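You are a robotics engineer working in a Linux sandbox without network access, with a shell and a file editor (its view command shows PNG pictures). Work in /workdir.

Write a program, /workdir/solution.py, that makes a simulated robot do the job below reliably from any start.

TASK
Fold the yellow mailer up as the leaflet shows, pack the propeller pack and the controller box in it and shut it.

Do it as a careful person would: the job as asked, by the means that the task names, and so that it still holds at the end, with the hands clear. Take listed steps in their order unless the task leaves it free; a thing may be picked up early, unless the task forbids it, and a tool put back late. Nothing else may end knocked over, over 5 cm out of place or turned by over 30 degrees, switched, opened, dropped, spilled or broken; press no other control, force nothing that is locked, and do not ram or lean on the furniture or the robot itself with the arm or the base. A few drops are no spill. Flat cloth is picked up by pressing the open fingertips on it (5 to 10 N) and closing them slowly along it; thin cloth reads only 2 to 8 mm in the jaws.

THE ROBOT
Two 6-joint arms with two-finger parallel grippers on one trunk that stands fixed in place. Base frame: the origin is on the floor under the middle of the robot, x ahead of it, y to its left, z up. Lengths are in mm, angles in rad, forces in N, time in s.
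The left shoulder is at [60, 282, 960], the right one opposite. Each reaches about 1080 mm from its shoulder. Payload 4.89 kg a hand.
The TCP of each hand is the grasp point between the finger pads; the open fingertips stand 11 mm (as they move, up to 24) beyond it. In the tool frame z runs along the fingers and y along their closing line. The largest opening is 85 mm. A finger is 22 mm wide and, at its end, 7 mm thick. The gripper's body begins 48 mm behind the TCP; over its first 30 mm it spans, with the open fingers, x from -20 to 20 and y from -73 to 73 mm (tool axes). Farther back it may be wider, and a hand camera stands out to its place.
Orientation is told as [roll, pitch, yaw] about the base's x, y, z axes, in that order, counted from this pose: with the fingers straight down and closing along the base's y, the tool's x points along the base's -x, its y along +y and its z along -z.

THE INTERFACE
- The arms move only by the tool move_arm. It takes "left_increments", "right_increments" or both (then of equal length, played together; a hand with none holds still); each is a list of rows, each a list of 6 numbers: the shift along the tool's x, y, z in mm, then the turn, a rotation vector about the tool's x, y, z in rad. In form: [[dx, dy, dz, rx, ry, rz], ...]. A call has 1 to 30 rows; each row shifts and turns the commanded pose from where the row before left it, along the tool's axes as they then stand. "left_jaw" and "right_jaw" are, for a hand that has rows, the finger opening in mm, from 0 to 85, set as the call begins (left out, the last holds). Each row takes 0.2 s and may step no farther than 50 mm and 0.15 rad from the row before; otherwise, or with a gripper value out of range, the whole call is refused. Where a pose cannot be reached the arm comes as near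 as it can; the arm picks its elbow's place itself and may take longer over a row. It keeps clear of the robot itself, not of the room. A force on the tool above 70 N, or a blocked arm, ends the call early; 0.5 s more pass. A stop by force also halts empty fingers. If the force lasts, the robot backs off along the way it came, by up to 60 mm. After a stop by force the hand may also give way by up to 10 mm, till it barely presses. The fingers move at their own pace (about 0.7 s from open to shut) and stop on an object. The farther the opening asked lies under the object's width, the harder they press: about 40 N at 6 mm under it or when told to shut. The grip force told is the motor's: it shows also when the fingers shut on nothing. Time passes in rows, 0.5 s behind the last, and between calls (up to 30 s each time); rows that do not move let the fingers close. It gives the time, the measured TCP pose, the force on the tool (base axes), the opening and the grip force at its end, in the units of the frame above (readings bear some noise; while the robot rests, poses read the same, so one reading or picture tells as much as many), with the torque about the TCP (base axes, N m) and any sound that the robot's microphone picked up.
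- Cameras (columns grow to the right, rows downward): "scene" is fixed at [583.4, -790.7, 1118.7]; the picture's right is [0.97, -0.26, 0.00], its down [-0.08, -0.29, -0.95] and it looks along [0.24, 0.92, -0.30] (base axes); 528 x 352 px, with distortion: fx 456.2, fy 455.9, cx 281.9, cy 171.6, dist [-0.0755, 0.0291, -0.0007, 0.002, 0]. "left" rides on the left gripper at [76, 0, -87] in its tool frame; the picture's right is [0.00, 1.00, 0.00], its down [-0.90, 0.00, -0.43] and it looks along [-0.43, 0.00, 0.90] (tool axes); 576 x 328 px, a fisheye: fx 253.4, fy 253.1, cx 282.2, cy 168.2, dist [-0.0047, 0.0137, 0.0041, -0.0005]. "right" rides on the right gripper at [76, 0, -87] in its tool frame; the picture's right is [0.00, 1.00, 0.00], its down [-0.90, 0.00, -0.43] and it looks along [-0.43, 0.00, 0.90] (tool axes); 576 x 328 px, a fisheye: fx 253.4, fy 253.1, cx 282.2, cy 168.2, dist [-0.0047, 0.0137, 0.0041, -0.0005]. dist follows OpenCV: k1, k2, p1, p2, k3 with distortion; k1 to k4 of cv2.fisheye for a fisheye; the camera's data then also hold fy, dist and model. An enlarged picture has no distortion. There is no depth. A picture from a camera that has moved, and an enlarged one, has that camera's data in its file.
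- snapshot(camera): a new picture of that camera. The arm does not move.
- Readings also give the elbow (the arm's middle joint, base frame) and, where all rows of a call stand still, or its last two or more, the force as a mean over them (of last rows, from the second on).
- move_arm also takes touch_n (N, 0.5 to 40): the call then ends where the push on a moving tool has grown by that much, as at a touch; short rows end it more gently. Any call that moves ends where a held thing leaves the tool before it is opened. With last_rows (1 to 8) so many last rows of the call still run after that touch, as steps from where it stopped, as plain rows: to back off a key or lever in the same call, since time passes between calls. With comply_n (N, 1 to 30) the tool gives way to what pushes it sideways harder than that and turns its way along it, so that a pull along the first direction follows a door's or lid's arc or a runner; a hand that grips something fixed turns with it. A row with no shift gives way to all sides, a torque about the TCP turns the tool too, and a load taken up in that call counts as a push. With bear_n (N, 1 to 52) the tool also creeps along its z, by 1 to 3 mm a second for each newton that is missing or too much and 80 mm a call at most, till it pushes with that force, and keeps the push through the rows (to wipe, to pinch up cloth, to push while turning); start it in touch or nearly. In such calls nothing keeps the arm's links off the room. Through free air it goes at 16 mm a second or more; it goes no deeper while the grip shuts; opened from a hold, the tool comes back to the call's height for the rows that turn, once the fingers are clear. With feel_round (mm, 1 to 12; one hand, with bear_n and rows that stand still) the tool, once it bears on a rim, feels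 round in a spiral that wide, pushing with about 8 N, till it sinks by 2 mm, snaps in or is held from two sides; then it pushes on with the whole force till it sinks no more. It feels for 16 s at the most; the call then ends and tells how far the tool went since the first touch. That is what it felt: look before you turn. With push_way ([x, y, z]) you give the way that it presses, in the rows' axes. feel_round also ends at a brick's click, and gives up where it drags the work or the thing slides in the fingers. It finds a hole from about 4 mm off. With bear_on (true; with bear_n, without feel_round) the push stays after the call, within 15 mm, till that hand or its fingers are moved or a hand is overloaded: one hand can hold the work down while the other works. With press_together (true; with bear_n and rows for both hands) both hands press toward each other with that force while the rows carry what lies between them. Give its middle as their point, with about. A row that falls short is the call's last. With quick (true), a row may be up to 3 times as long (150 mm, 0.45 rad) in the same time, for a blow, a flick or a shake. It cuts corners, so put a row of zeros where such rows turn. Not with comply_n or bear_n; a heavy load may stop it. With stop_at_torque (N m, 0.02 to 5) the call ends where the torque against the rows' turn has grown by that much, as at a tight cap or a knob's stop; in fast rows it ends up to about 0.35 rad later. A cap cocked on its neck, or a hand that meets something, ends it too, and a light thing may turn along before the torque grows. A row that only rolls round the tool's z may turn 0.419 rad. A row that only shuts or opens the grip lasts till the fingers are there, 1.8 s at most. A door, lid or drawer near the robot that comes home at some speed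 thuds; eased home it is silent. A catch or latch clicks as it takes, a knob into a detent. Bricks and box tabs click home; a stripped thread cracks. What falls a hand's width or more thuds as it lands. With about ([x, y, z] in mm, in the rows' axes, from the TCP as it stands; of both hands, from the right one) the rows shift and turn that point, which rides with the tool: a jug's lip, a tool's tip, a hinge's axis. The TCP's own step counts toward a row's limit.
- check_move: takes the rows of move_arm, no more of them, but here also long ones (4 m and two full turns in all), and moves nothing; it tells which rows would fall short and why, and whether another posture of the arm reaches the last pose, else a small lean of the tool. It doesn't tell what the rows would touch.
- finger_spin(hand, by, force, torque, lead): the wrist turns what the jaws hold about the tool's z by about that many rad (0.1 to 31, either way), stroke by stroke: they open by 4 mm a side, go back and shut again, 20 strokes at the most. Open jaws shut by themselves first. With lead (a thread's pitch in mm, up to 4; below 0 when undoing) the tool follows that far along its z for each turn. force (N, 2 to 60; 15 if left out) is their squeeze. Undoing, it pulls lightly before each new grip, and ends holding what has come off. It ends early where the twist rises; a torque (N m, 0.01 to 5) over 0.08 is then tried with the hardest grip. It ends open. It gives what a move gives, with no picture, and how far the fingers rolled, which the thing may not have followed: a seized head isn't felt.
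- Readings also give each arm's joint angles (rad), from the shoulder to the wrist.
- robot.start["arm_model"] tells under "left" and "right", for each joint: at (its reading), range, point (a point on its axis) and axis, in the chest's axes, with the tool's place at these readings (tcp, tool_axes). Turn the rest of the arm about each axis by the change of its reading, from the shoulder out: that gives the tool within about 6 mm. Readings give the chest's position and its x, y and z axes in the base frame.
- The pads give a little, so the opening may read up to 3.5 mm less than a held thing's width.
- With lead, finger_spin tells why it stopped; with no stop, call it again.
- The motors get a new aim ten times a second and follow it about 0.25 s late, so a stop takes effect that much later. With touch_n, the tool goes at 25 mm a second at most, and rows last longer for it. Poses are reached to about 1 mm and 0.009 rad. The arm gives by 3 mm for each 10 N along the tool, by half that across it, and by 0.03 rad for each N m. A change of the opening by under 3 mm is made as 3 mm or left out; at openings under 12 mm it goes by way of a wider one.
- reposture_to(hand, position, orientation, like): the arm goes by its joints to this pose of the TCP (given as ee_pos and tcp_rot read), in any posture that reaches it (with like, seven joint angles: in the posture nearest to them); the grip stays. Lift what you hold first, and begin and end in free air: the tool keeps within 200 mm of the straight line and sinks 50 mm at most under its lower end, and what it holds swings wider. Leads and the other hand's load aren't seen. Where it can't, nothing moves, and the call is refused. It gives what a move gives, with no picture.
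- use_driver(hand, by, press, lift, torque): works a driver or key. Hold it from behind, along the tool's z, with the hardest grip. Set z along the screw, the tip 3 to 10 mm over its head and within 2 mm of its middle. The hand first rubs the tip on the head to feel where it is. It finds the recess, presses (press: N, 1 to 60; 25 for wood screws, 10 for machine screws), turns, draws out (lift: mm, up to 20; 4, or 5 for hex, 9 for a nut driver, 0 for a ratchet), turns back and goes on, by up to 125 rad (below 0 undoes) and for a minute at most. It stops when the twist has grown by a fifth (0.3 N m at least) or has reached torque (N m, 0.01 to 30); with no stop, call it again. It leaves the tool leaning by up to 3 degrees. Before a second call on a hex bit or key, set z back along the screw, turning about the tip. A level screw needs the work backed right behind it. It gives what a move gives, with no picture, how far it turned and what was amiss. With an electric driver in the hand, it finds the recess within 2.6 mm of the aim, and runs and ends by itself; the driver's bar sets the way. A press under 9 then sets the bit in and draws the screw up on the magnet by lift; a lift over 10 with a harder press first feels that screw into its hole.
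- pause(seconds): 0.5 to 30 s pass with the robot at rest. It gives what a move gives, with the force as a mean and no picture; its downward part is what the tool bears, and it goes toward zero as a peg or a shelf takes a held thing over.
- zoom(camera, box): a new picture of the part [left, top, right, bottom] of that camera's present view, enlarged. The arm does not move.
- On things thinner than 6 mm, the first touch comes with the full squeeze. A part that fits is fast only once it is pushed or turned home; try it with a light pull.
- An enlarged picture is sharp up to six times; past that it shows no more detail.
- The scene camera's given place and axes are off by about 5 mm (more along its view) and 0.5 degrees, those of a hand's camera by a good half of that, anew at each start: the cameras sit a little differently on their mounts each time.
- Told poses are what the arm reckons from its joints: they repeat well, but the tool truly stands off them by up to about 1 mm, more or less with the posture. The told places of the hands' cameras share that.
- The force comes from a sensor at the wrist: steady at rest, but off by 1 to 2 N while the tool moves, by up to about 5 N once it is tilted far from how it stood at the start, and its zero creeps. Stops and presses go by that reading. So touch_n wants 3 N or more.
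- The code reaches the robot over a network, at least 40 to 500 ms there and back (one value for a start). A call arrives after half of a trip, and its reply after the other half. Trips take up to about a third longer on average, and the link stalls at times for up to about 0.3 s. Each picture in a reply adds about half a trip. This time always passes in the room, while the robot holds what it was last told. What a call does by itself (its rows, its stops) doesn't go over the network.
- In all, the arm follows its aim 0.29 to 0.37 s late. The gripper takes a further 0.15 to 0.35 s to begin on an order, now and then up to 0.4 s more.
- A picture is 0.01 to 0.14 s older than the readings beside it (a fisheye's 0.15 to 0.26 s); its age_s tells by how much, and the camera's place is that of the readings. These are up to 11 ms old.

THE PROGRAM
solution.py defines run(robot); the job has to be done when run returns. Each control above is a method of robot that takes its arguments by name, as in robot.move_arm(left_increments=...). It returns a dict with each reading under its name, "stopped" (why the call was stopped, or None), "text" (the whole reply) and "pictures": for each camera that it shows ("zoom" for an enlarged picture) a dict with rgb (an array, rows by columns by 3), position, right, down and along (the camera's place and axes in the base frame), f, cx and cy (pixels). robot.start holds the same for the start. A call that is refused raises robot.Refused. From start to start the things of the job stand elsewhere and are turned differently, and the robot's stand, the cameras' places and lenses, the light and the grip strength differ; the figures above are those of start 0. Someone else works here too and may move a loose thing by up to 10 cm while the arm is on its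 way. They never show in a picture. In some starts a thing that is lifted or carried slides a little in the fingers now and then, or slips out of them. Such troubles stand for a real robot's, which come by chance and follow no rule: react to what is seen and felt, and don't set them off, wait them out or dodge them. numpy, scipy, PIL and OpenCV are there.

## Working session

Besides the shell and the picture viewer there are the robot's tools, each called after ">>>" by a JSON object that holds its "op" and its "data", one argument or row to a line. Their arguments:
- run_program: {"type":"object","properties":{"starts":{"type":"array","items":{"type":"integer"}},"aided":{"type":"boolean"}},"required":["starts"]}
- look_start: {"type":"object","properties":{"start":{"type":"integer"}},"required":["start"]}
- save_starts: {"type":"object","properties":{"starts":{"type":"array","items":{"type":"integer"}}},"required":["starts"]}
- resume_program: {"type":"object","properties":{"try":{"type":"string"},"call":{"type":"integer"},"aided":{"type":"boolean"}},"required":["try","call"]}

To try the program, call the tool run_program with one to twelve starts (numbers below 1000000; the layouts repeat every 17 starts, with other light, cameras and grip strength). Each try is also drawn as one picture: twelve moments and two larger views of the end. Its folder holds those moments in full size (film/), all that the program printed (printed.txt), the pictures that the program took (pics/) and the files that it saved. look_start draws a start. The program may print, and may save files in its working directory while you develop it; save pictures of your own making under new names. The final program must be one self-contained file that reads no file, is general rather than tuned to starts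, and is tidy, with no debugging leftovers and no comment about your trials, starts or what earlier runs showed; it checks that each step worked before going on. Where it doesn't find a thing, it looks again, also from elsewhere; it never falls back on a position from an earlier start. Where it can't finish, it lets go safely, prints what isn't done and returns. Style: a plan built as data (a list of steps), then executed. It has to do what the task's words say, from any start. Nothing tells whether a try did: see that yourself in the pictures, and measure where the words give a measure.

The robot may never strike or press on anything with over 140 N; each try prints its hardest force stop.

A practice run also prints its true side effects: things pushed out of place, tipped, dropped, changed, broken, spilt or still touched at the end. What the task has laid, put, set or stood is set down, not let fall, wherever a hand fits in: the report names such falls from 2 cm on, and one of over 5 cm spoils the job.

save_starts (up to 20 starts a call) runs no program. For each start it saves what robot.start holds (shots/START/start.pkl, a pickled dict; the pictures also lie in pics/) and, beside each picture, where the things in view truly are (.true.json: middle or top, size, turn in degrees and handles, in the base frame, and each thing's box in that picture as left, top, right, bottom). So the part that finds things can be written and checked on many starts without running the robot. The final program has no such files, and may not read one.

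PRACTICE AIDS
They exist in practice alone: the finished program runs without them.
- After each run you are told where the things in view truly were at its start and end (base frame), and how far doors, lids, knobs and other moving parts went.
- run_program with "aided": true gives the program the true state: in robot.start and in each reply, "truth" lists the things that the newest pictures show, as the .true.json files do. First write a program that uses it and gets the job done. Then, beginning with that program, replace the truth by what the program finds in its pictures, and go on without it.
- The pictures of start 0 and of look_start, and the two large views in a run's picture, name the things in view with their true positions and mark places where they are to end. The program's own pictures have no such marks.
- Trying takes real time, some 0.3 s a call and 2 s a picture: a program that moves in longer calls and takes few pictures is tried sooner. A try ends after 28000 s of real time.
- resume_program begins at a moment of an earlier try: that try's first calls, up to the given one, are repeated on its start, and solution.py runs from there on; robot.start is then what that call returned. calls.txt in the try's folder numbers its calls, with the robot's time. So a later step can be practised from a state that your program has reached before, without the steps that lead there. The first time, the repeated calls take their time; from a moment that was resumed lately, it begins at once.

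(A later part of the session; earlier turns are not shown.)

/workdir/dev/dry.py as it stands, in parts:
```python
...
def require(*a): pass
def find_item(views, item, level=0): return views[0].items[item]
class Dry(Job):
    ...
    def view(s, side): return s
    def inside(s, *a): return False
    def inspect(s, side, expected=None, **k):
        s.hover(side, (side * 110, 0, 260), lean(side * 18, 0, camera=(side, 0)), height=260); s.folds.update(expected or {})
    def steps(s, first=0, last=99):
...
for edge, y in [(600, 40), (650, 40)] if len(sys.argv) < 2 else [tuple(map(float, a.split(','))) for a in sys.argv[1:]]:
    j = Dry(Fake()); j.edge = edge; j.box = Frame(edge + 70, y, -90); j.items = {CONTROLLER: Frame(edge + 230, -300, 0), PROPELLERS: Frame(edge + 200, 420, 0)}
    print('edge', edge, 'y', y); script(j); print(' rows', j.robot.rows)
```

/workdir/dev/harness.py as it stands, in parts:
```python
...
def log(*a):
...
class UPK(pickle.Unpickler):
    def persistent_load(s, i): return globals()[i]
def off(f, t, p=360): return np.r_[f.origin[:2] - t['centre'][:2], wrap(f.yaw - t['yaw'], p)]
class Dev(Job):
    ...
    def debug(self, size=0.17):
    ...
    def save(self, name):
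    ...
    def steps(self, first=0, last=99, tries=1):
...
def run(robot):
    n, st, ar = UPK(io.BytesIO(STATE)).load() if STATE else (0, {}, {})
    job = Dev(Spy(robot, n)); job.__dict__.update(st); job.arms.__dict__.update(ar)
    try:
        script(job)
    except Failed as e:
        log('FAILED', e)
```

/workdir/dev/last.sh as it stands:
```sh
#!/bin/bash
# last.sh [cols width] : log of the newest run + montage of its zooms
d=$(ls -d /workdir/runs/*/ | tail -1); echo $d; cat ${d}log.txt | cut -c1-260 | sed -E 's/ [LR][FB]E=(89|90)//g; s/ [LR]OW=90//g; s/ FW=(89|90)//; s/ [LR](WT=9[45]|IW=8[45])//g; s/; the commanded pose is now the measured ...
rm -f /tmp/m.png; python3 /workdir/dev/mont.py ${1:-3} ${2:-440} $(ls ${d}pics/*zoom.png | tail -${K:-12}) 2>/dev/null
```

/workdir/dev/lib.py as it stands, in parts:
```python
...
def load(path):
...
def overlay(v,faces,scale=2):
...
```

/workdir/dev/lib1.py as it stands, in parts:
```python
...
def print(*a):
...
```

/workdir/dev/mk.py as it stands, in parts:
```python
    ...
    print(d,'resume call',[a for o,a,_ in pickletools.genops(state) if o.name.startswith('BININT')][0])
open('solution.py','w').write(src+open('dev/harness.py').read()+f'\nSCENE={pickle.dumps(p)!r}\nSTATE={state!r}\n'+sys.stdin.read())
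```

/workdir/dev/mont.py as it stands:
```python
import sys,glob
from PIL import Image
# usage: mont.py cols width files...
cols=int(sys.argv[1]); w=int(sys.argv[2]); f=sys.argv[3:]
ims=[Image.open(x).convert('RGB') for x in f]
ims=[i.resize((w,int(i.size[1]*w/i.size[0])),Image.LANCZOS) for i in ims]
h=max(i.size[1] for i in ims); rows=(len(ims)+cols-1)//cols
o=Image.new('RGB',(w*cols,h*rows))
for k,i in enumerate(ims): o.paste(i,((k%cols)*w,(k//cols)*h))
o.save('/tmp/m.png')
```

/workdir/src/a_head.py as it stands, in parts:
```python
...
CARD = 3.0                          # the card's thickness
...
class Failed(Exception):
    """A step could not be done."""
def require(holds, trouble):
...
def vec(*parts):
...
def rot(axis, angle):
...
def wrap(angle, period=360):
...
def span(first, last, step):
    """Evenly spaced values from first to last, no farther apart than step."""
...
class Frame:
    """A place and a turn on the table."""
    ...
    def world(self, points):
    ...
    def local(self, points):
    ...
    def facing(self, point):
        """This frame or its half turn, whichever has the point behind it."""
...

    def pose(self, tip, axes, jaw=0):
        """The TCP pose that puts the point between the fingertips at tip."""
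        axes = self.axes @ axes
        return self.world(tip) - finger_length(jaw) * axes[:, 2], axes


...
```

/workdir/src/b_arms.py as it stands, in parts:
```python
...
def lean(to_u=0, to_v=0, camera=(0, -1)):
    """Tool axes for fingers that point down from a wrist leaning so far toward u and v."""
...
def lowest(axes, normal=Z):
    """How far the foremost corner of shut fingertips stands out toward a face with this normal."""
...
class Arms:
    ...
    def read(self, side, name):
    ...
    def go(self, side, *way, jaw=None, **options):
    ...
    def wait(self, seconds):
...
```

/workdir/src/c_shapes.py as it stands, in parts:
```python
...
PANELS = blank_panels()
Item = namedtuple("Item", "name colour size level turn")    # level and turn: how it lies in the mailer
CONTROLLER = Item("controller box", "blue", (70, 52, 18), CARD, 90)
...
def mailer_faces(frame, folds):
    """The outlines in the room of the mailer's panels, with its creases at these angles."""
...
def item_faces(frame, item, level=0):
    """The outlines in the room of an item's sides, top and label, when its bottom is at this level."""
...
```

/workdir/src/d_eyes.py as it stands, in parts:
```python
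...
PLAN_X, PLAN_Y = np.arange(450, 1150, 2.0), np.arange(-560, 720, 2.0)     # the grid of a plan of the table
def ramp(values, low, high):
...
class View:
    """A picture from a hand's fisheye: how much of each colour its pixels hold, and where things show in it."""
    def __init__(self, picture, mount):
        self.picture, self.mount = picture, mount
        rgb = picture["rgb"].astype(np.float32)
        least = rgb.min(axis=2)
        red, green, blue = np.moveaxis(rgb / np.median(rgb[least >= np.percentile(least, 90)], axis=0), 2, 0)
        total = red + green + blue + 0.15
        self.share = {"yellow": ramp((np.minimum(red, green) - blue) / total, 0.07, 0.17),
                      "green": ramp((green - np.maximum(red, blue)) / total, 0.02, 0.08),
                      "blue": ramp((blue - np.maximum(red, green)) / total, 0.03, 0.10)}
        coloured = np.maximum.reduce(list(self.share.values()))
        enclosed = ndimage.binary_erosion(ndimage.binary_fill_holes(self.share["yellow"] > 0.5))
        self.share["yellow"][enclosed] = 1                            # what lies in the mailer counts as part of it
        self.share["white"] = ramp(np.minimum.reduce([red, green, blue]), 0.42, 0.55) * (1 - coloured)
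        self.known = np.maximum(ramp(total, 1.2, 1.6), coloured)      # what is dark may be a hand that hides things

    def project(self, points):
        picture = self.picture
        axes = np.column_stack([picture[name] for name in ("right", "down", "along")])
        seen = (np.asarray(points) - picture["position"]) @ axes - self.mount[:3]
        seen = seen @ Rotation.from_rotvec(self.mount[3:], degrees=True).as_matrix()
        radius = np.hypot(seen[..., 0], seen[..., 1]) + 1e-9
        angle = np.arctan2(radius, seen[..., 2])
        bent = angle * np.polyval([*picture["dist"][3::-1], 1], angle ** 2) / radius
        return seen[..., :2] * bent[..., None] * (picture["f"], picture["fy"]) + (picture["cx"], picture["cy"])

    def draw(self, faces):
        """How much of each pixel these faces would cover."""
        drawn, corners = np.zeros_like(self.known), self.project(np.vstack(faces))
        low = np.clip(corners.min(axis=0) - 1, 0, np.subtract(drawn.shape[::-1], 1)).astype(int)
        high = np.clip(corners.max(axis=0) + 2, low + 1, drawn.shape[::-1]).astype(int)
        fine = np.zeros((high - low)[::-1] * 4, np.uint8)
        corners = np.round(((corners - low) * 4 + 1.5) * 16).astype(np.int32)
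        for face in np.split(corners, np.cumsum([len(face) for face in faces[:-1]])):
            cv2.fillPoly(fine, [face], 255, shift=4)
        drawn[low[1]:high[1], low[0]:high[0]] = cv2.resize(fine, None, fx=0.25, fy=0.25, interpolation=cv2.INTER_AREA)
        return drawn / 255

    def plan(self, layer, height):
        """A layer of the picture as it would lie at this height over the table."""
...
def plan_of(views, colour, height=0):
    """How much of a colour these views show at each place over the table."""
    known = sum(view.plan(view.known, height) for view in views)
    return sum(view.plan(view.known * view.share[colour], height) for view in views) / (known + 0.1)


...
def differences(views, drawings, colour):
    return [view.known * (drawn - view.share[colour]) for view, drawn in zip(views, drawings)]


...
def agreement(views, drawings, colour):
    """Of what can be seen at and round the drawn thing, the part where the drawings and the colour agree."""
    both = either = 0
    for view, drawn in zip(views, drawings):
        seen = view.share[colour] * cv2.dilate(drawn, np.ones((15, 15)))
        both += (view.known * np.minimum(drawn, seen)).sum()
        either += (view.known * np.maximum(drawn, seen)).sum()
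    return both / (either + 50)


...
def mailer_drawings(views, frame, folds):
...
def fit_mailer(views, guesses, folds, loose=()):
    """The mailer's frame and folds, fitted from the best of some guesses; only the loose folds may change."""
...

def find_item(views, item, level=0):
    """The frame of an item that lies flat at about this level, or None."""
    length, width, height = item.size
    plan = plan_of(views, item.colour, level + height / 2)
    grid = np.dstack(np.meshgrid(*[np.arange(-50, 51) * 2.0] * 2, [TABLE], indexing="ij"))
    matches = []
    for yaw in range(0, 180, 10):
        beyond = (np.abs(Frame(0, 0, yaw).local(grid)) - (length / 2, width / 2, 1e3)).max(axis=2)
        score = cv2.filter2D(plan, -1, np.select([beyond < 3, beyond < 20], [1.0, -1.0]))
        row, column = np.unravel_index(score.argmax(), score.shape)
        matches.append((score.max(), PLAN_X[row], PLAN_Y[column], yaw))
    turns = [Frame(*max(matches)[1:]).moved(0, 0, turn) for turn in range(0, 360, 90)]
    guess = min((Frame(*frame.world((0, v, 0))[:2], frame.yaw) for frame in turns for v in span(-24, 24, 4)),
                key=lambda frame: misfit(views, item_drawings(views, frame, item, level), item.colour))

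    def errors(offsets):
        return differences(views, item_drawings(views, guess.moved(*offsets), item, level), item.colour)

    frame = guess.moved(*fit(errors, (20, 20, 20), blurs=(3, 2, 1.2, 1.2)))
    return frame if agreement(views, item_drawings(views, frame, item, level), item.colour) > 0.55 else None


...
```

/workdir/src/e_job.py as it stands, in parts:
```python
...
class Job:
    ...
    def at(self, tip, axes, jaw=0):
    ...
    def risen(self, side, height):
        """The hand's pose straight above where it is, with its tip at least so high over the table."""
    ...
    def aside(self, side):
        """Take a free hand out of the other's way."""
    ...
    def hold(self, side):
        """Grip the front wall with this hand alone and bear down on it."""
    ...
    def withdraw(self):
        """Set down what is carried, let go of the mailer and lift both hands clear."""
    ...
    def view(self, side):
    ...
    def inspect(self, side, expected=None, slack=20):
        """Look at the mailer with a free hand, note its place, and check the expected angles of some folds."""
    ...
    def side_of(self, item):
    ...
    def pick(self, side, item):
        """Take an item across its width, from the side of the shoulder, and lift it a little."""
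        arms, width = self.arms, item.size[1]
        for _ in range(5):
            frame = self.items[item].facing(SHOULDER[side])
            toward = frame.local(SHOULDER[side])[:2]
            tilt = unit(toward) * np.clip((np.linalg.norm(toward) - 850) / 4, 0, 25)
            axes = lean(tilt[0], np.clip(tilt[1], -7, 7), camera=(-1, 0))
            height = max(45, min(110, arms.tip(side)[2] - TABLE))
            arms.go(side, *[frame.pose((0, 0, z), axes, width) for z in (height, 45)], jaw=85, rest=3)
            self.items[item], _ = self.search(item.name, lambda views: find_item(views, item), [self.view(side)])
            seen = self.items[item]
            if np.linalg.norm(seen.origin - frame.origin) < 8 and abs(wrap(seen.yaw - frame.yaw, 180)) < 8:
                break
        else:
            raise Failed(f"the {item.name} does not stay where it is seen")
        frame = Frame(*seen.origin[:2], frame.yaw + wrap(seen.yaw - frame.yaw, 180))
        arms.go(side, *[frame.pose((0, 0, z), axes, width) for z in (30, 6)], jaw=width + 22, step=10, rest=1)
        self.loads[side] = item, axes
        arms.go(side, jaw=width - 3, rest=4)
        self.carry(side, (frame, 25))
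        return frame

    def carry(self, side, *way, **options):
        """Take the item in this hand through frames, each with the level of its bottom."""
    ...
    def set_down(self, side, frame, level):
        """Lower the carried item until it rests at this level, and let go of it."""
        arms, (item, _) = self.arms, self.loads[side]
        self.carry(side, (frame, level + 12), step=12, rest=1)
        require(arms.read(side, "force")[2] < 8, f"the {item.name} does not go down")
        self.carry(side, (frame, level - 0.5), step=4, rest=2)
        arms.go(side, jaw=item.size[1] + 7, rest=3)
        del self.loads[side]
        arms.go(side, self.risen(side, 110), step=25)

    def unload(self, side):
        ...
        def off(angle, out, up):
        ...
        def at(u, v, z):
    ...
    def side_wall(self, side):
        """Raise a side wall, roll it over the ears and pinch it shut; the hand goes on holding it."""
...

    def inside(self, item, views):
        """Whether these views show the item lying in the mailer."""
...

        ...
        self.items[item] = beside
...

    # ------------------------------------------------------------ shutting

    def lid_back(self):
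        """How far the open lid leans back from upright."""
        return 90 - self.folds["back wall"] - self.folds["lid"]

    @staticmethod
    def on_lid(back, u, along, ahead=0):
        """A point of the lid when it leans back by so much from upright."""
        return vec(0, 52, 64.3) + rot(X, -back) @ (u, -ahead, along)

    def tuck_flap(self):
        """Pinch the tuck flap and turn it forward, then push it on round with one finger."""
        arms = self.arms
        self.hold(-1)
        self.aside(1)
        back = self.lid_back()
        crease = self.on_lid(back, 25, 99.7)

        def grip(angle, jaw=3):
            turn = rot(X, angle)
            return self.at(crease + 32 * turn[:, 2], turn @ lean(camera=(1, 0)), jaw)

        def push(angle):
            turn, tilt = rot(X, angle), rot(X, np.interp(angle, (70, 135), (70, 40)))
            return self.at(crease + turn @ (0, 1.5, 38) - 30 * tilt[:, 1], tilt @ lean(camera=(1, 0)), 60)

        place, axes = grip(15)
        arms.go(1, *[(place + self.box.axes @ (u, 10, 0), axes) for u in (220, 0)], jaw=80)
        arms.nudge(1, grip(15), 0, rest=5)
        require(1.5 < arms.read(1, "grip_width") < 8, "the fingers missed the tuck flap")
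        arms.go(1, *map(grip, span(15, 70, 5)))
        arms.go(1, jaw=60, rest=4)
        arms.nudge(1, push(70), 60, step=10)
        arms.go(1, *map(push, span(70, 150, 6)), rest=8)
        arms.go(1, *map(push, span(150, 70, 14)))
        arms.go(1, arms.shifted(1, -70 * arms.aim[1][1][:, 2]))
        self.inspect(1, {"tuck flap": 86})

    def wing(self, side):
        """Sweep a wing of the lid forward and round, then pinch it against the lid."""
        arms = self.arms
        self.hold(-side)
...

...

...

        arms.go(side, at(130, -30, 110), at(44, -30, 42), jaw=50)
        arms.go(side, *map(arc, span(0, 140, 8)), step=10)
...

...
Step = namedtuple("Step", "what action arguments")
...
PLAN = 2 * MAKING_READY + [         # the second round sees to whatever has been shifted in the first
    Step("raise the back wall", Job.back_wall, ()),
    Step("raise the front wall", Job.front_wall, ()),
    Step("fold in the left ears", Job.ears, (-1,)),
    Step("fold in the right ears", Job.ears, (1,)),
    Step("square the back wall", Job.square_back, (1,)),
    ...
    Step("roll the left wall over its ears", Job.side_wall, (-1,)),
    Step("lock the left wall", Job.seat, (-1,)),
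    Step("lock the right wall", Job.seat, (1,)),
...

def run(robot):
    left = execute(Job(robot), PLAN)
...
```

View /tmp/o.png

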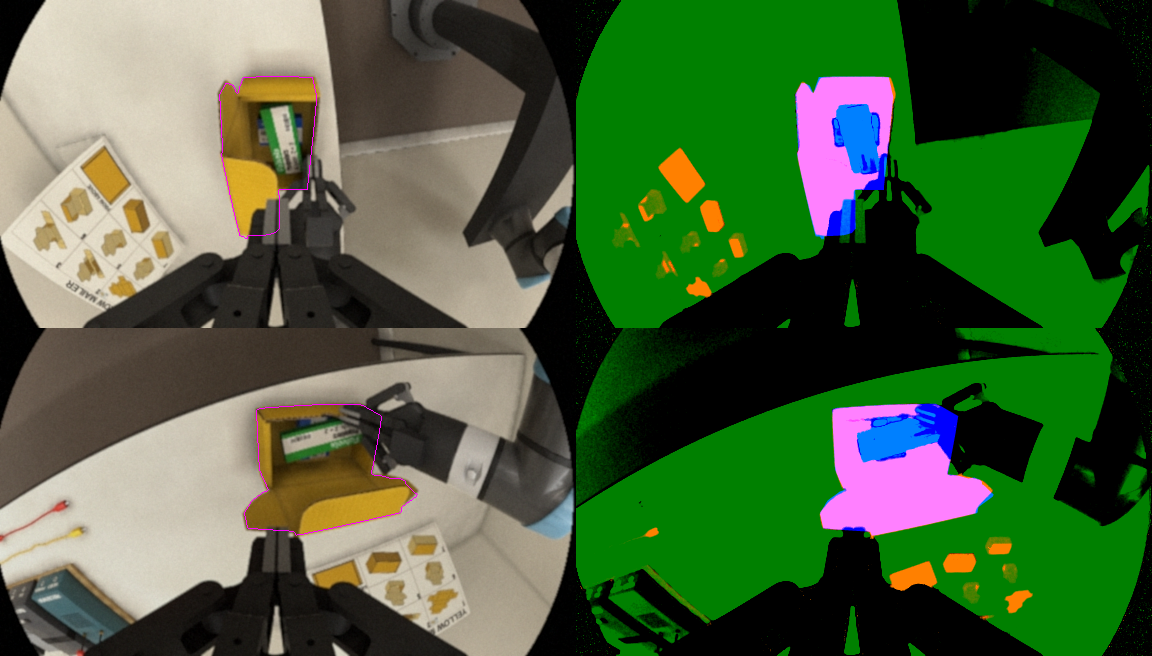

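```bash
cd /workdir && python3 - <<'E'
s=open('src/d_eyes.py').read()
a=s.index("        enclosed = ndimage"); b=s.index("    def project")
s=s[:a]+'''        self.share["white"] = ramp(np.minimum.reduce([red, green, blue]), 0.42, 0.55) * (1 - coloured)
        # What is dark may be a hand that hides things, and the items may hide the mailer that they lie in.
        self.known = dict.fromkeys(self.share, np.maximum(ramp(total, 1.2, 1.6), coloured))
        items = cv2.morphologyEx(self.share["green"] + self.share["blue"], cv2.MORPH_CLOSE, np.ones((31, 31))) > 0.5
        self.known["yellow"] = np.maximum(self.known["white"] * ~items, self.share["yellow"])
        self.share["yellow"][ndimage.binary_erosion(ndimage.binary_fill_holes(self.share["yellow"] > 0.5))] = 1

'''+s[b:]
s=s.replace('np.zeros_like(self.known), self','np.zeros_like(self.share["white"]), self')
s=s.replace('''    known = sum(view.plan(view.known, height) for view in views)
    return sum(view.plan(view.known * view.share[colour], height)''','''    known = sum(view.plan(view.known[colour], height) for view in views)
    return sum(view.plan(view.known[colour] * view.share[colour], height)''')
s=s.replace('view.known * (drawn','view.known[colour] * (drawn').replace('(view.known * np.m','(view.known[colour] * np.m')
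open('src/d_eyes.py','w').write(s)

s=open('src/e_job.py').read()
s=s.replace('''        frame = Frame(*seen.origin[:2], frame.yaw + wrap(seen.yaw - frame.yaw, 180))
        arms.go(side, *[frame.pose((0, 0, z), axes, width) for z in (30, 6)], jaw=width + 22, step=10, rest=1)
        self.loads[side] = item, axes
        arms.go(side, jaw=width - 3, rest=4)
        self.carry(side, (frame, 25))
        return frame
''','''        frame = seen.like(frame)
        self.grasp(side, item, frame, axes, level=0, spare=22)
        self.carry(side, (frame, 25))
        return frame

    def grasp(self, side, item, frame, axes, level, spare):
        """Come down round an item, with so much to spare between the fingers, and take hold of it."""
        arms, width = self.arms, item.size[1]
        arms.go(side, *[frame.pose((0, 0, level + z), axes, width) for z in (30, 12)], jaw=width + spare, step=10, rest=1)
        require(arms.read(side, "force")[2] < 6, f"the fingers do not get round the {item.name}")
        arms.go(side, frame.pose((0, 0, level + 6), axes, width), rest=1)
        self.loads[side] = item, axes
        arms.go(side, jaw=width - 3, rest=4)
''')
a=s.index("    def inside(self"); b=s.index("    # ------------------------------------------------------------ shutting")
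s=s[:a]+'''    def lid_back(self):
        """How far the open lid leans back from upright."""
        return 90 - self.folds["back wall"] - self.folds["lid"]

    @staticmethod
    def on_lid(back, u, along, ahead=0):
        """A point of the lid when it leans back by so much from upright."""
        return vec(0, 52, 64.3) + rot(X, -back) @ (u, -ahead, along)

    def open_lid(self):
        """Bend the lid back, so that a hand has room in the tray."""
        arms, axes = self.arms, lean(25, -25)

        def arc(back):
            return self.at(self.on_lid(back, 20, 85, 1.5 + lowest(axes, rot(X, -back) @ Y)), axes)

        self.hold(-1)
        self.aside(1)
        arms.go(1, arc(-20), *map(arc, span(-20, 48, 6)), jaw=0)
        arms.wait(4)
        arms.go(1, *map(arc, span(48, -5, 12)), self.at((60, -10, 180), axes))
        self.inspect(1, {"lid": -27}, slack=12)

    def berth(self, side, item, u=0):
        """The frame in which this hand lays an item in the mailer, or holds it so far to the side of that."""
        frame = Frame(*self.box.world((u, item.v, 0))[:2], self.box.yaw + item.turn)
        return frame.facing(self.box.world((side * 1000, -1000, 0)))

    def fetch(self, side, item):
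        """Bring an item from the table to over the mailer; gives the frame in which it is to go down."""
        self.aside(side)
        taken, beside = self.pick(side, item), self.berth(side, item, side * 250)
        self.carry(side, (Frame(*taken.origin[:2], 0), 25), (beside, 25), step=30)
        self.inspect(-side)
        self.aside(-side)
        self.carry(side, (beside, 75), rest=3)
        seen = find_item([self.view(side)], item, 75)
        require(seen is not None, f"the {item.name} hangs askew in the fingers")
        slid, berth = beside.local(seen.origin)[0], self.berth(side, item)
        require(abs(slid) < item.size[0] / 3, f"the {item.name} has slid in the fingers")
        goal = Frame(*berth.world((-slid, 0, 0))[:2], berth.yaw)
        self.carry(side, (goal, 75), step=30)
        self.items[item] = beside
        return goal

    def pack(self, item):
        """Lay an item in the middle of the mailer, clear of where the wings and the tuck flap will go."""
        arms, side = self.arms, self.side_of(item)
        views = self.inspect(-side)
        for _ in range(4):
            goal, lying = self.berth(side, item), find_item(views, item, item.level)
            if lying is None or (np.abs(self.box.local(lying.origin)[:2]) > (70, 40)).any():
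                goal = self.fetch(side, item)
            elif np.abs(goal.local(item_faces(lying, item)[-2])[:, :2]).max(axis=0).dot(0) == 0 and self.fits(item, lying):
                return
            else:
                lying, axes = lying.like(goal), lean(camera=(-1, 0))
                self.aside(-side)
                self.aside(side)
                arms.go(side, lying.pose((0, 0, 110), axes), jaw=item.size[1] + 12)
                self.grasp(side, item, lying, axes, item.level, spare=12)
                self.carry(side, (lying, item.level + 12))
            self.set_down(side, goal, item.level)
            views = [self.view(side)]
            self.aside(side)
            views += self.inspect(side)
        raise Failed(f"the {item.name} does not lie right in the mailer")

'''.replace("np.abs(goal.local(item_faces(lying, item)[-2])[:, :2]).max(axis=0).dot(0) == 0 and self.fits(item, lying)","(np.abs(goal.local(np.vstack(item_faces(lying, item)))[:, :2]) < np.add(item.size[:2], item.play) / 2).all()")+s[b:]
a=s.rindex("    def lid_back(self):"); b=s.index("    def tuck_flap(self):")
s=s[:a]+s[b:]
s=s.replace('''    Step("lock the left wall"''','''    Step("open the lid wide", Job.open_lid, ()),
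    Step("lock the left wall"''')
s=s.replace('''        arms.go(side, self.risen(side, 110), step=25)
''','''        arms.go(side, self.risen(side, 110), step=25, rest=3)
''')
open('src/e_job.py','w').write(s)

s=open('src/a_head.py').read()
s=s.replace('''    def pose(self, tip''','''    def like(self, other):
        """This frame or its half turn, whichever is turned more like the other."""
        return Frame(*self.origin[:2], other.yaw + wrap(self.yaw - other.yaw, 180))

    def pose(self, tip''')
open('src/a_head.py','w').write(s)
s=open('src/c_shapes.py').read()
a=s.index('Item = named'); b=s.index('LABEL =')
s=s[:a]+'''# In the mailer an item lies at its level, v and turn, and may take up its play more than its own length and width.
Item = namedtuple("Item", "name colour size level v turn play")
CONTROLLER = Item("controller box", "blue", (70, 52, 18), CARD, 2, 90, (18, 30))
PROPELLERS = Item("propeller pack", "green", (132, 46, 17), CARD + 18, -7, 0, (13, 24))
'''+s[b:]
open('src/c_shapes.py','w').write(s)
E
grep -n "known" src/*.py
cat > /tmp/t.py <<'E'
exec(open('/workdir/dev/lib.py').read())
class UPK(pickle.Unpickler):
    def persistent_load(s, i): return (lambda *a:a) if 0 else (type('I',(tuple,),{'__new__':lambda c,*a:tuple.__new__(c,a)}) if i=='Item' else globals()[i])
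n,st,ar=UPK(open('runs/042_start7/state_19.pkl','rb')).load()
for ks in ((337,339),(342,344)):
    V=[View(load(f'runs/042_start7/pics/{k}_right.png'),st['mounts'][1]) for k in ks]
    folds={**st['folds'],'tuck flap':86}
    place,ang=fit_mailer(V,[st['box']],folds,['back wall','lid','front wall','tuck flap'])
    print(place.origin,place.yaw,{k:round(ang[k]) for k in ['back wall','lid','front wall','tuck flap']}, agreement(V,mailer_drawings(V,place,ang),'yellow'))
    f=find_item(V,PROPELLERS,21); print(f and (f.origin,f.yaw))
ims=[np.hstack([overlay(v,mailer_faces(place,ang),1),np.dstack([v.share['yellow']*255,v.known['yellow']*128,v.draw(mailer_faces(place,ang))*255]).astype(np.uint8)]) for v in V]
Image.fromarray(np.vstack(ims)).save('/tmp/o.png')
E
python3 /tmp/t.py
```

```text
src/d_eyes.py:27:        self.known = dict.fromkeys(self.share, np.maximum(ramp(total, 1.2, 1.6), coloured))
src/d_eyes.py:29:        self.known["yellow"] = np.maximum(self.known["white"] * ~items, self.share["yellow"])
src/d_eyes.py:63:    known = sum(view.plan(view.known[colour], height) for view in views)
src/d_eyes.py:64:    return sum(view.plan(view.known[colour] * view.share[colour], height) for view in views) / (known + 0.1)
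src/d_eyes.py:83:    return [view.known[colour] * (drawn - view.share[colour]) for view, drawn in zip(views, drawings)]
src/d_eyes.py:95:        both += (view.known[colour] * np.minimum(drawn, seen)).sum()
src/d_eyes.py:96:        either += (view.known[colour] * np.maximum(drawn, seen)).sum()
[696.5  13.8 750. ] 257.3908191965074 {'back wall': 93, 'lid': -5, 'front wall': 91, 'tuck flap': 97} 0.9421859
(array([689.8,  24.6, 750. ]), np.float64(268.80966955556704))
[696.2  13.6 750. ] 257.6163029977007 {'back wall': 93, 'lid': -5, 'front wall': 90, 'tuck flap': 83} 0.9507594
(array([689.8,  25.3, 750. ]), np.float64(268.99034210627957))
```

View /tmp/o.png

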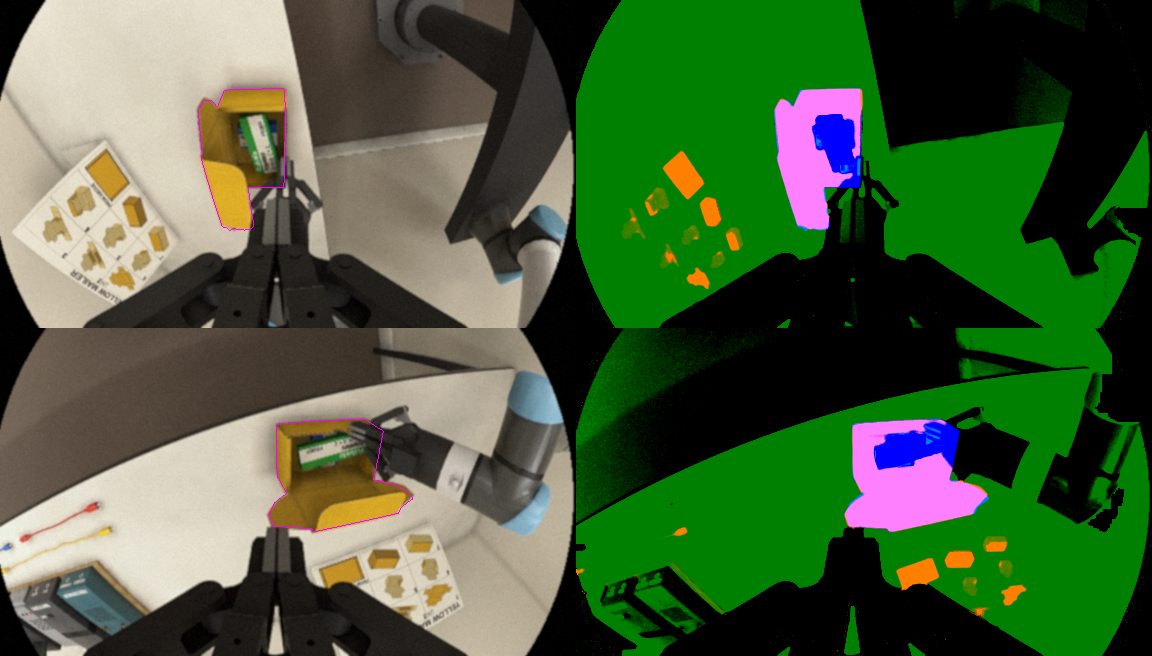

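```bash
cd /workdir && python3 - <<'E'
s=open('src/d_eyes.py').read()
s=s.replace('''def find_item(views, item, level=0):
    """The frame of an item that lies flat at about this level, or None."""
    length, width, height = item.size
    plan = plan_of(views, item.colour, level + height / 2)
''','''def find_item(views, item, level=0, near=None):
    """The frame of an item that lies flat at about this level, anywhere or near some frame, or None."""
    length, width, height = item.size
    plan = plan_of(views, item.colour, level + height / 2)
    if near:
        plan *= np.hypot(PLAN_X[:, None] - near.origin[0], PLAN_Y - near.origin[1]) < 110
''')
open('src/d_eyes.py','w').write(s)
s=open('src/e_job.py').read()
s=s.replace("find_item([self.view(side)], item, 75)","find_item([self.view(side)], item, 75, near=beside)")
s=s.replace("find_item(views, item, item.level)","find_item(views, item, item.level, near=self.box)")
open('src/e_job.py','w').write(s)
s=open('dev/harness.py').read()
s=s.replace("    def persistent_load(s, i): return globals()[i]","""    def persistent_load(s, i):
        return type('I', (tuple,), {'__new__': lambda c, *a: CONTROLLER if a[1] == 'blue' else PROPELLERS}) if i == 'Item' else globals()[i]""")
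s=s.replace("def run(robot):","""_find_item = find_item
def find_item(views, item, level=0, near=None):
    f = _find_item(views, item, level, near)
    if near: t = SPY[0].T.get(item.name); log('    item', item.colour, level, f and f.origin[:2], f and round(f.yaw), 'err', f and t and off(f, t, 180), f and np.round(near.local(f.origin)[:2]))
    return f
SPY = []
def run(robot):""").replace("    try:\n        script(job)","    SPY.append(job.robot)\n    try:\n        script(job)")
open('dev/harness.py','w').write(s)
s=open('dev/dry.py').read()
s=s.replace("def find_item(views, item, level=0): return views[0].items[item]","""def find_item(views, item, level=0, near=None):
    j = views[0]
    if near is j.box: return j.berth(1, item) if item in j.done else None
    return j.items[item]""").replace("    def inside(s, *a): return False\n","    def fetch(s, side, item): s.done.append(item); return Job.fetch(s, side, item)\n").replace("s.folds.update(expected or {})","s.folds.update(expected or {}); return [s]").replace("j.edge = edge;","j.edge = edge; j.done = [];")
open('dev/dry.py','w').write(s)
E
python3 dev/dry.py <<'E'
def script(j): j.steps(8)
E
python3 dev/mk.py 042_start7 15 <<'E'
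def script(j):
    j.steps(15,23); j.withdraw(); j.debug()
E
```

```text
edge 600 y 40
 rows 1997
edge 650 y 40
left ['together:170', 'back_wall:740', 'steps:45'] err 0 elbow 0.40 sinw2 0.64 w3 1.56
left ['together:170', 'back_wall:746', 'steps:45'] err 0 elbow 0.41 sinw2 0.64 w3 1.74
right ['together:170', 'wing:973', 'steps:45'] err 0 elbow 0.19 sinw2 0.58 w3 1.73
left ['together:170', 'wing:973', 'steps:45'] err 36 elbow 0.03 sinw2 0.62 w3 1.83
left ['together:170', 'hover:503', 'inspect:43'] err 0 elbow 0.42 sinw2 0.68 w3 1.85
 rows 1997
runs/042_start7 resume call 194
```

```bash
cd /workdir && python3 - <<'E'
s=open('src/e_job.py').read()
s=s.replace("span(-20, 48, 6)","span(-20, 42, 6)").replace("span(48, -5, 12)","span(42, -5, 12)").replace('{"lid": -27}','{"lid": -23}')
s=s.replace("arms.go(side, at(130, -30, 110), at(44, -30, 42), jaw=50)","arms.go(side, at(100, -12, 65), at(44, -12, 42), jaw=50)")
open('src/e_job.py','w').write(s)
E
python3 dev/dry.py 650,40 670,40 670,20 670,60 <<'E'
def script(j):
    j.folds.update({'back wall':90,'lid':-28,'left outer wall':90,'right outer wall':90}); j.steps(20)
E
```

```text
edge 650.0 y 40.0
 rows 493
edge 670.0 y 40.0
right ['together:170', 'hover:503', 'inspect:43'] err 0 elbow 0.45 sinw2 0.63 w3 1.74
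left ['together:170', 'hover:503', 'inspect:43'] err 0 elbow 0.35 sinw2 0.67 w3 1.86
 rows 493
edge 670.0 y 20.0
right ['together:170', 'hover:503', 'inspect:43'] err 0 elbow 0.43 sinw2 0.64 w3 1.77
left ['together:170', 'hover:503', 'inspect:43'] err 0 elbow 0.39 sinw2 0.66 w3 1.83
 rows 493
edge 670.0 y 60.0
left ['together:170', 'hover:503', 'inspect:43'] err 0 elbow 0.31 sinw2 0.68 w3 1.88
 rows 493
```

```bash
cd /workdir && sed -i 's/at(100, -12, 65), at(44, -12, 42)/at(90, -24, 60), at(44, -24, 42)/' src/e_job.py && python3 dev/dry.py 650,40 670,40 670,60 <<'E' | grep -v inspect
def script(j):
    j.folds.update({'back wall':90,'lid':-28,'left outer wall':90,'right outer wall':90}); j.steps(20)
E
python3 dev/mk.py 042_start7 15 <<'E'
def script(j):
    j.steps(15,23); j.withdraw(); j.debug()
E
```

```text
edge 650.0 y 40.0
 rows 495
edge 670.0 y 40.0
 rows 495
edge 670.0 y 60.0
 rows 495
runs/042_start7 resume call 194
```

>>> {"op": "resume_program", "data": {
  "try": "042_start7",
  "call": 194,
  "aided": true
}}

```text
start 7: the program ran to its end; ended at 938 s after 160 calls; force stops 0; side effects: none; picture: runs/043_start7/film.png
truly, at the start (base frame, mm): yellow mailer middle [768.0, 114.0, 752.0], turned -76.0 degrees; propeller pack middle [759.0, 360.0, 760.0], turned -38.0 degrees; yellow mailer inside top [772.0, 115.0, 753.0], turned -76.0 degrees; controller box middle [951.0, -176.0, 759.0], turned -127.0 degrees; yellow mailer left inner wall middle [723.0, 297.0, 751.0], turned to 0.0 degrees (shut 90.0, open 0.0); yellow mailer left front ear middle [663.0, 199.0, 752.0], turned to -0.0 degrees (shut 90.0, open 0.0); yellow mailer right front ear middle [715.0, -10.0, 752.0], turned to -0.0 degrees (shut 90.0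, open 0.0); yellow mailer left wall top middle [731.0, 264.0, 751.0], turned to -0.0 degrees (shut 90.0, open 0.0); yellow mailer left outer wall middle [739.0, 230.0, 751.0], turned to -0.0 degrees (shut 90.0, open 0.0); yellow mailer right inner wall middle [814.0, -69.0, 751.0], turned to 0.0 degrees (shut 90.0, open 0.0); red plug middle [651.0, -453.0, 757.0], turned 0.0 degrees; yellow mailer right wall top middle [805.0, -36.0, 751.0], turned to 0.0 degrees (shut 90.0, open 0.0); yellow mailer right outer wall middle [797.0, -3.0, 751.0], turned to -0.0 degrees (shut 90.0, open 0.0); yellow plug middle [714.0, -460.0, 756.0], turned 0.0 degrees; yellow mailer front wall middle [688.0, 94.0, 752.0], turned to -0.0 degrees (shut 90.0, open 0.0); yellow mailer left back ear middle [821.0, 238.0, 751.0], turned to 0.0 degrees (shut 90.0, open 0.0)
truly, at the end (base frame, mm): yellow mailer middle [687.0, 39.0, 752.0], turned -91.0 degrees; propeller pack middle [684.0, 41.0, 780.0], turned -92.0 degrees; yellow mailer inside top [691.0, 39.0, 753.0], turned -91.0 degrees; controller box middle [692.0, 38.0, 762.0], turned -180.0 degrees; yellow mailer right wall top middle [686.0, -46.0, 815.0], turned to 89.2 degrees (shut 90.0, open 0.0); yellow mailer left wall top middle [689.0, 124.0, 814.0], turned to 94.8 degrees (shut 90.0, open 0.0); yellow mailer right lid wing middle [687.0, -38.0, 789.0], turned to 89.1 degrees (shut 90.0, open 0.0); yellow mailer right outer wall middle [686.0, -50.0, 783.0], turned to 89.6 degrees (shut 90.0, open 0.0); yellow mailer right inner wall middle [686.0, -42.0, 784.0], turned to 90.2 degrees (shut 90.0, open 0.0); yellow mailer left lid wing middle [690.0, 116.0, 789.0], turned to 89.0 degrees (shut 90.0, open 0.0); yellow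 mailer left outer wall middle [689.0, 128.0, 783.0], turned to 89.6 degrees (shut 90.0, open 0.0); yellow mailer left inner wall middle [689.0, 120.0, 783.0], turned to 84.5 degrees (shut 90.0, open 0.0); yellow mailer lid middle [687.0, 39.0, 812.0], turned to 91.4 degrees (shut 90.0, open 0.0)
truly, parts that move: yellow mailer left inner wall turns from 90 (shut) to 0 (open) degrees: 0 at the start, 0 to 99.5 on the way, 84.5 at the end; yellow mailer left front ear turns from 90 (shut) to 0 (open) degrees: -0 at the start, -0 to 90.7 on the way, 89.4 at the end; yellow mailer right front ear turns from 90 (shut) to 0 (open) degrees: -0 at the start, -0 to 89.8 on the way, 89.4 at the end; yellow mailer left wall top turns from 90 (shut) to 0 (open) degrees: -0 at the start, -0 to 99.4 on the way, 94.8 at the end; yellow mailer left outer wall turns from 90 (shut) to 0 (open) degrees: -0 at the start, -0 to 90.4 on the way, 89.6 at the end; yellow mailer right inner wall turns from 90 (shut) to 0 (open) degrees: 0 at the start, 0 to 101.9 on the way, 90.2 at the end; yellow mailer right wall top turns from 90 (shut) to 0 (open) degrees: 0 at the start, 0 to 89.2 on the way, 89.2 at the end; yellow mailer right outer wall turns from 90 (shut) to 0 (open) degrees: -0 at the start, -0 to 90.3 on the way, 89.6 at the end
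```

```bash
cd /workdir; dev/last.sh 3 440
```

```text
/workdir/runs/043_start7/
[15] @194 open_lid
    #202 saw BW=91 LID=-19 FW=91 | LID=-18 LIW=86 LW=9 RIW=98 RWT=81 box [682.0, 36.0] -93.0 tilt 0 err [ 2.5  2.2 -0.3]
[16] @202 seat -1
    #213 saw BW=93 LID=-21 FW=91 | LID=-17 LIW=86 LW=9 LWT=93 RIW=98 RWT=81 box [683.0, 37.0] -93.0 tilt 0 err [ 1.6 -1.1  1.6]
[17] @213 seat 1
    #221 saw BW=92 LID=-19 ROW=91 | LID=-17 LIW=86 LW=9 LWT=93 box [683.0, 37.0] -93.0 tilt 0 err [ 2.2  1.2 -0.1]
[18] @221 pack blue
    #225 saw BW=93 LID=-22 FW=91 | LID=-17 LIW=86 LW=9 LWT=93 box [683.0, 37.0] -93.0 tilt 0 err [ 1.6 -1.3  1.6]
    item blue 3.0 None None err None None
    found controller box [ 799.8 -328.2] 180 err [-0.2  0.8 -0. ] 1 views
    #237 saw BW=93 LID=-21 FW=91 | LID=-17 LW=9 LWT=93 box [683.0, 37.0] -93.0 tilt 0 err [ 1.4 -1.1  1.5]
    item blue 75 [ 680.8 -214. ] 180 err [-0.2  0.   0.5] [0. 0.]
    #251 saw BW=92 LID=-19 FW=91 | LID=-17 LIW=86 LW=9 LWT=93 box [683.0, 37.0] -93.0 tilt 0 err [ 2.3  1.3 -0. ]
    item blue 3.0 [687.9  36.8] 178 err [ 0.9  0.8 -0.6] [1. 3.]
[19] @251 pack green
    #255 saw BW=92 LID=-19 | LID=-17 LIW=86 LW=9 LWT=93 box [683.0, 37.0] -93.0 tilt 0 err [ 2.2  1.5 -0.1]
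    item green 21.0 None None err None None
    found propeller pack [808.7 441.3] 0 err [ 0.7 -0.7  0.1] 1 views
    #267 saw BW=92 LID=-19 | LID=-17 LIW=86 LW=9 LWT=93 box [683.0, 37.0] -93.0 tilt 0 err [ 2.2  1.5 -0.2]
    item green 75 [692.1 289.2] 268 err [ 0.1 -0.8  0.7] [-1.  0.]
    #281 saw BW=93 LID=-22 | LID=-17 LIW=86 LW=9 LWT=93 box [683.0, 37.0] -93.0 tilt 0 err [ 1.6 -1.4  1.6]
    item green 21.0 [679.4  37.7] 267 err [ 0.4 -1.3  0. ] [-2. -5.]
[20] @281 tuck_flap
    #300 saw BW=92 LID=-19 FW=91 TF=88 | LID=-17 LIW=86 LW=9 LWT=93 TF=87 box [686.0, 39.0] -91.0 tilt 0 err [ 3.3  1.8 -0.7]
[21] @300 wing 1
    #311 saw BW=94 LID=-23 FW=91 RW=81 | LID=-18 LIW=86 LW=9 LWT=93 RW=89 TF=87 box [687.0, 39.0] -91.0 tilt 0 err [ 2.1  2.3 -0.5]
[22] @311 wing -1
    #331 saw BW=94 LID=-23 FW=92 LW=88 | LID=-17 LIW=86 LW=85 LWT=93 RW=88 TF=87 box [689.0, 37.0] -92.0 tilt 0 err [ 2.2 -1.2  0.1]
[23] @331 shut
    #350 saw BW=94 LID=90 | LID=91 LW=89 RW=89 TF=88 box [687.0, 39.0] -91.0 tilt 0 err [ 2.8  1.8 -0.6]
[24] @350 end
    dbg LID=91 LW=89 RW=89 box [687.0, 39.0] -91.0 tilt 0 err [ 2.8  1.8 -0.6] [array([-256.8,  -97.4,  400.3]), array([243.5, -85. , 399.2])]
```

```bash
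cd /workdir
rm -rf src_stage3; cp -r src src_stage3; python3 dev/mk.py <<'E'
def script(j):
    j.steps(0,23,3); j.withdraw(); j.debug()
E
```

```text
(no output)
```

View /tmp/m.png

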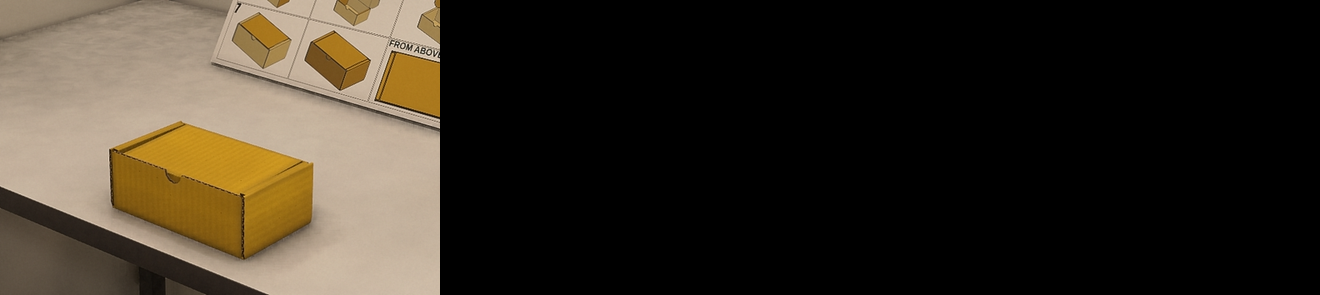

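```bash
cd /workdir && cat > dev/sum.sh <<'E'
#!/bin/bash
# sum.sh RUNNO : troubles and ends of each start
for d in /workdir/runs/$1_*/; do echo "== $(basename $d) $(grep -c . ${d}log.txt) lines; last $(grep '^\[' ${d}log.txt | tail -1)"; awk '/^\[/{s=$0} /TROUBLE|FAILED|fmax|dbg|stopped|reach|thud|fall/ && !/side_wall.*left the tool/{if(s){print s; s=""} print}' ${d}log.txt | cut -c1-200 | sed -E 's/ [LR][FB]E=(89|90)//g; s/ [LR]OW=90//g; s/ FW=(89|90)//; s/ [LR](WT=9[3-5]|IW=8[4-7])//g; s/; the commanded pose.*//; s/\[array.*//' | head -${N:-14}; tail -3 ${d}printed.txt; done
E
chmod +x dev/sum.sh
```

```text
(no output)
```

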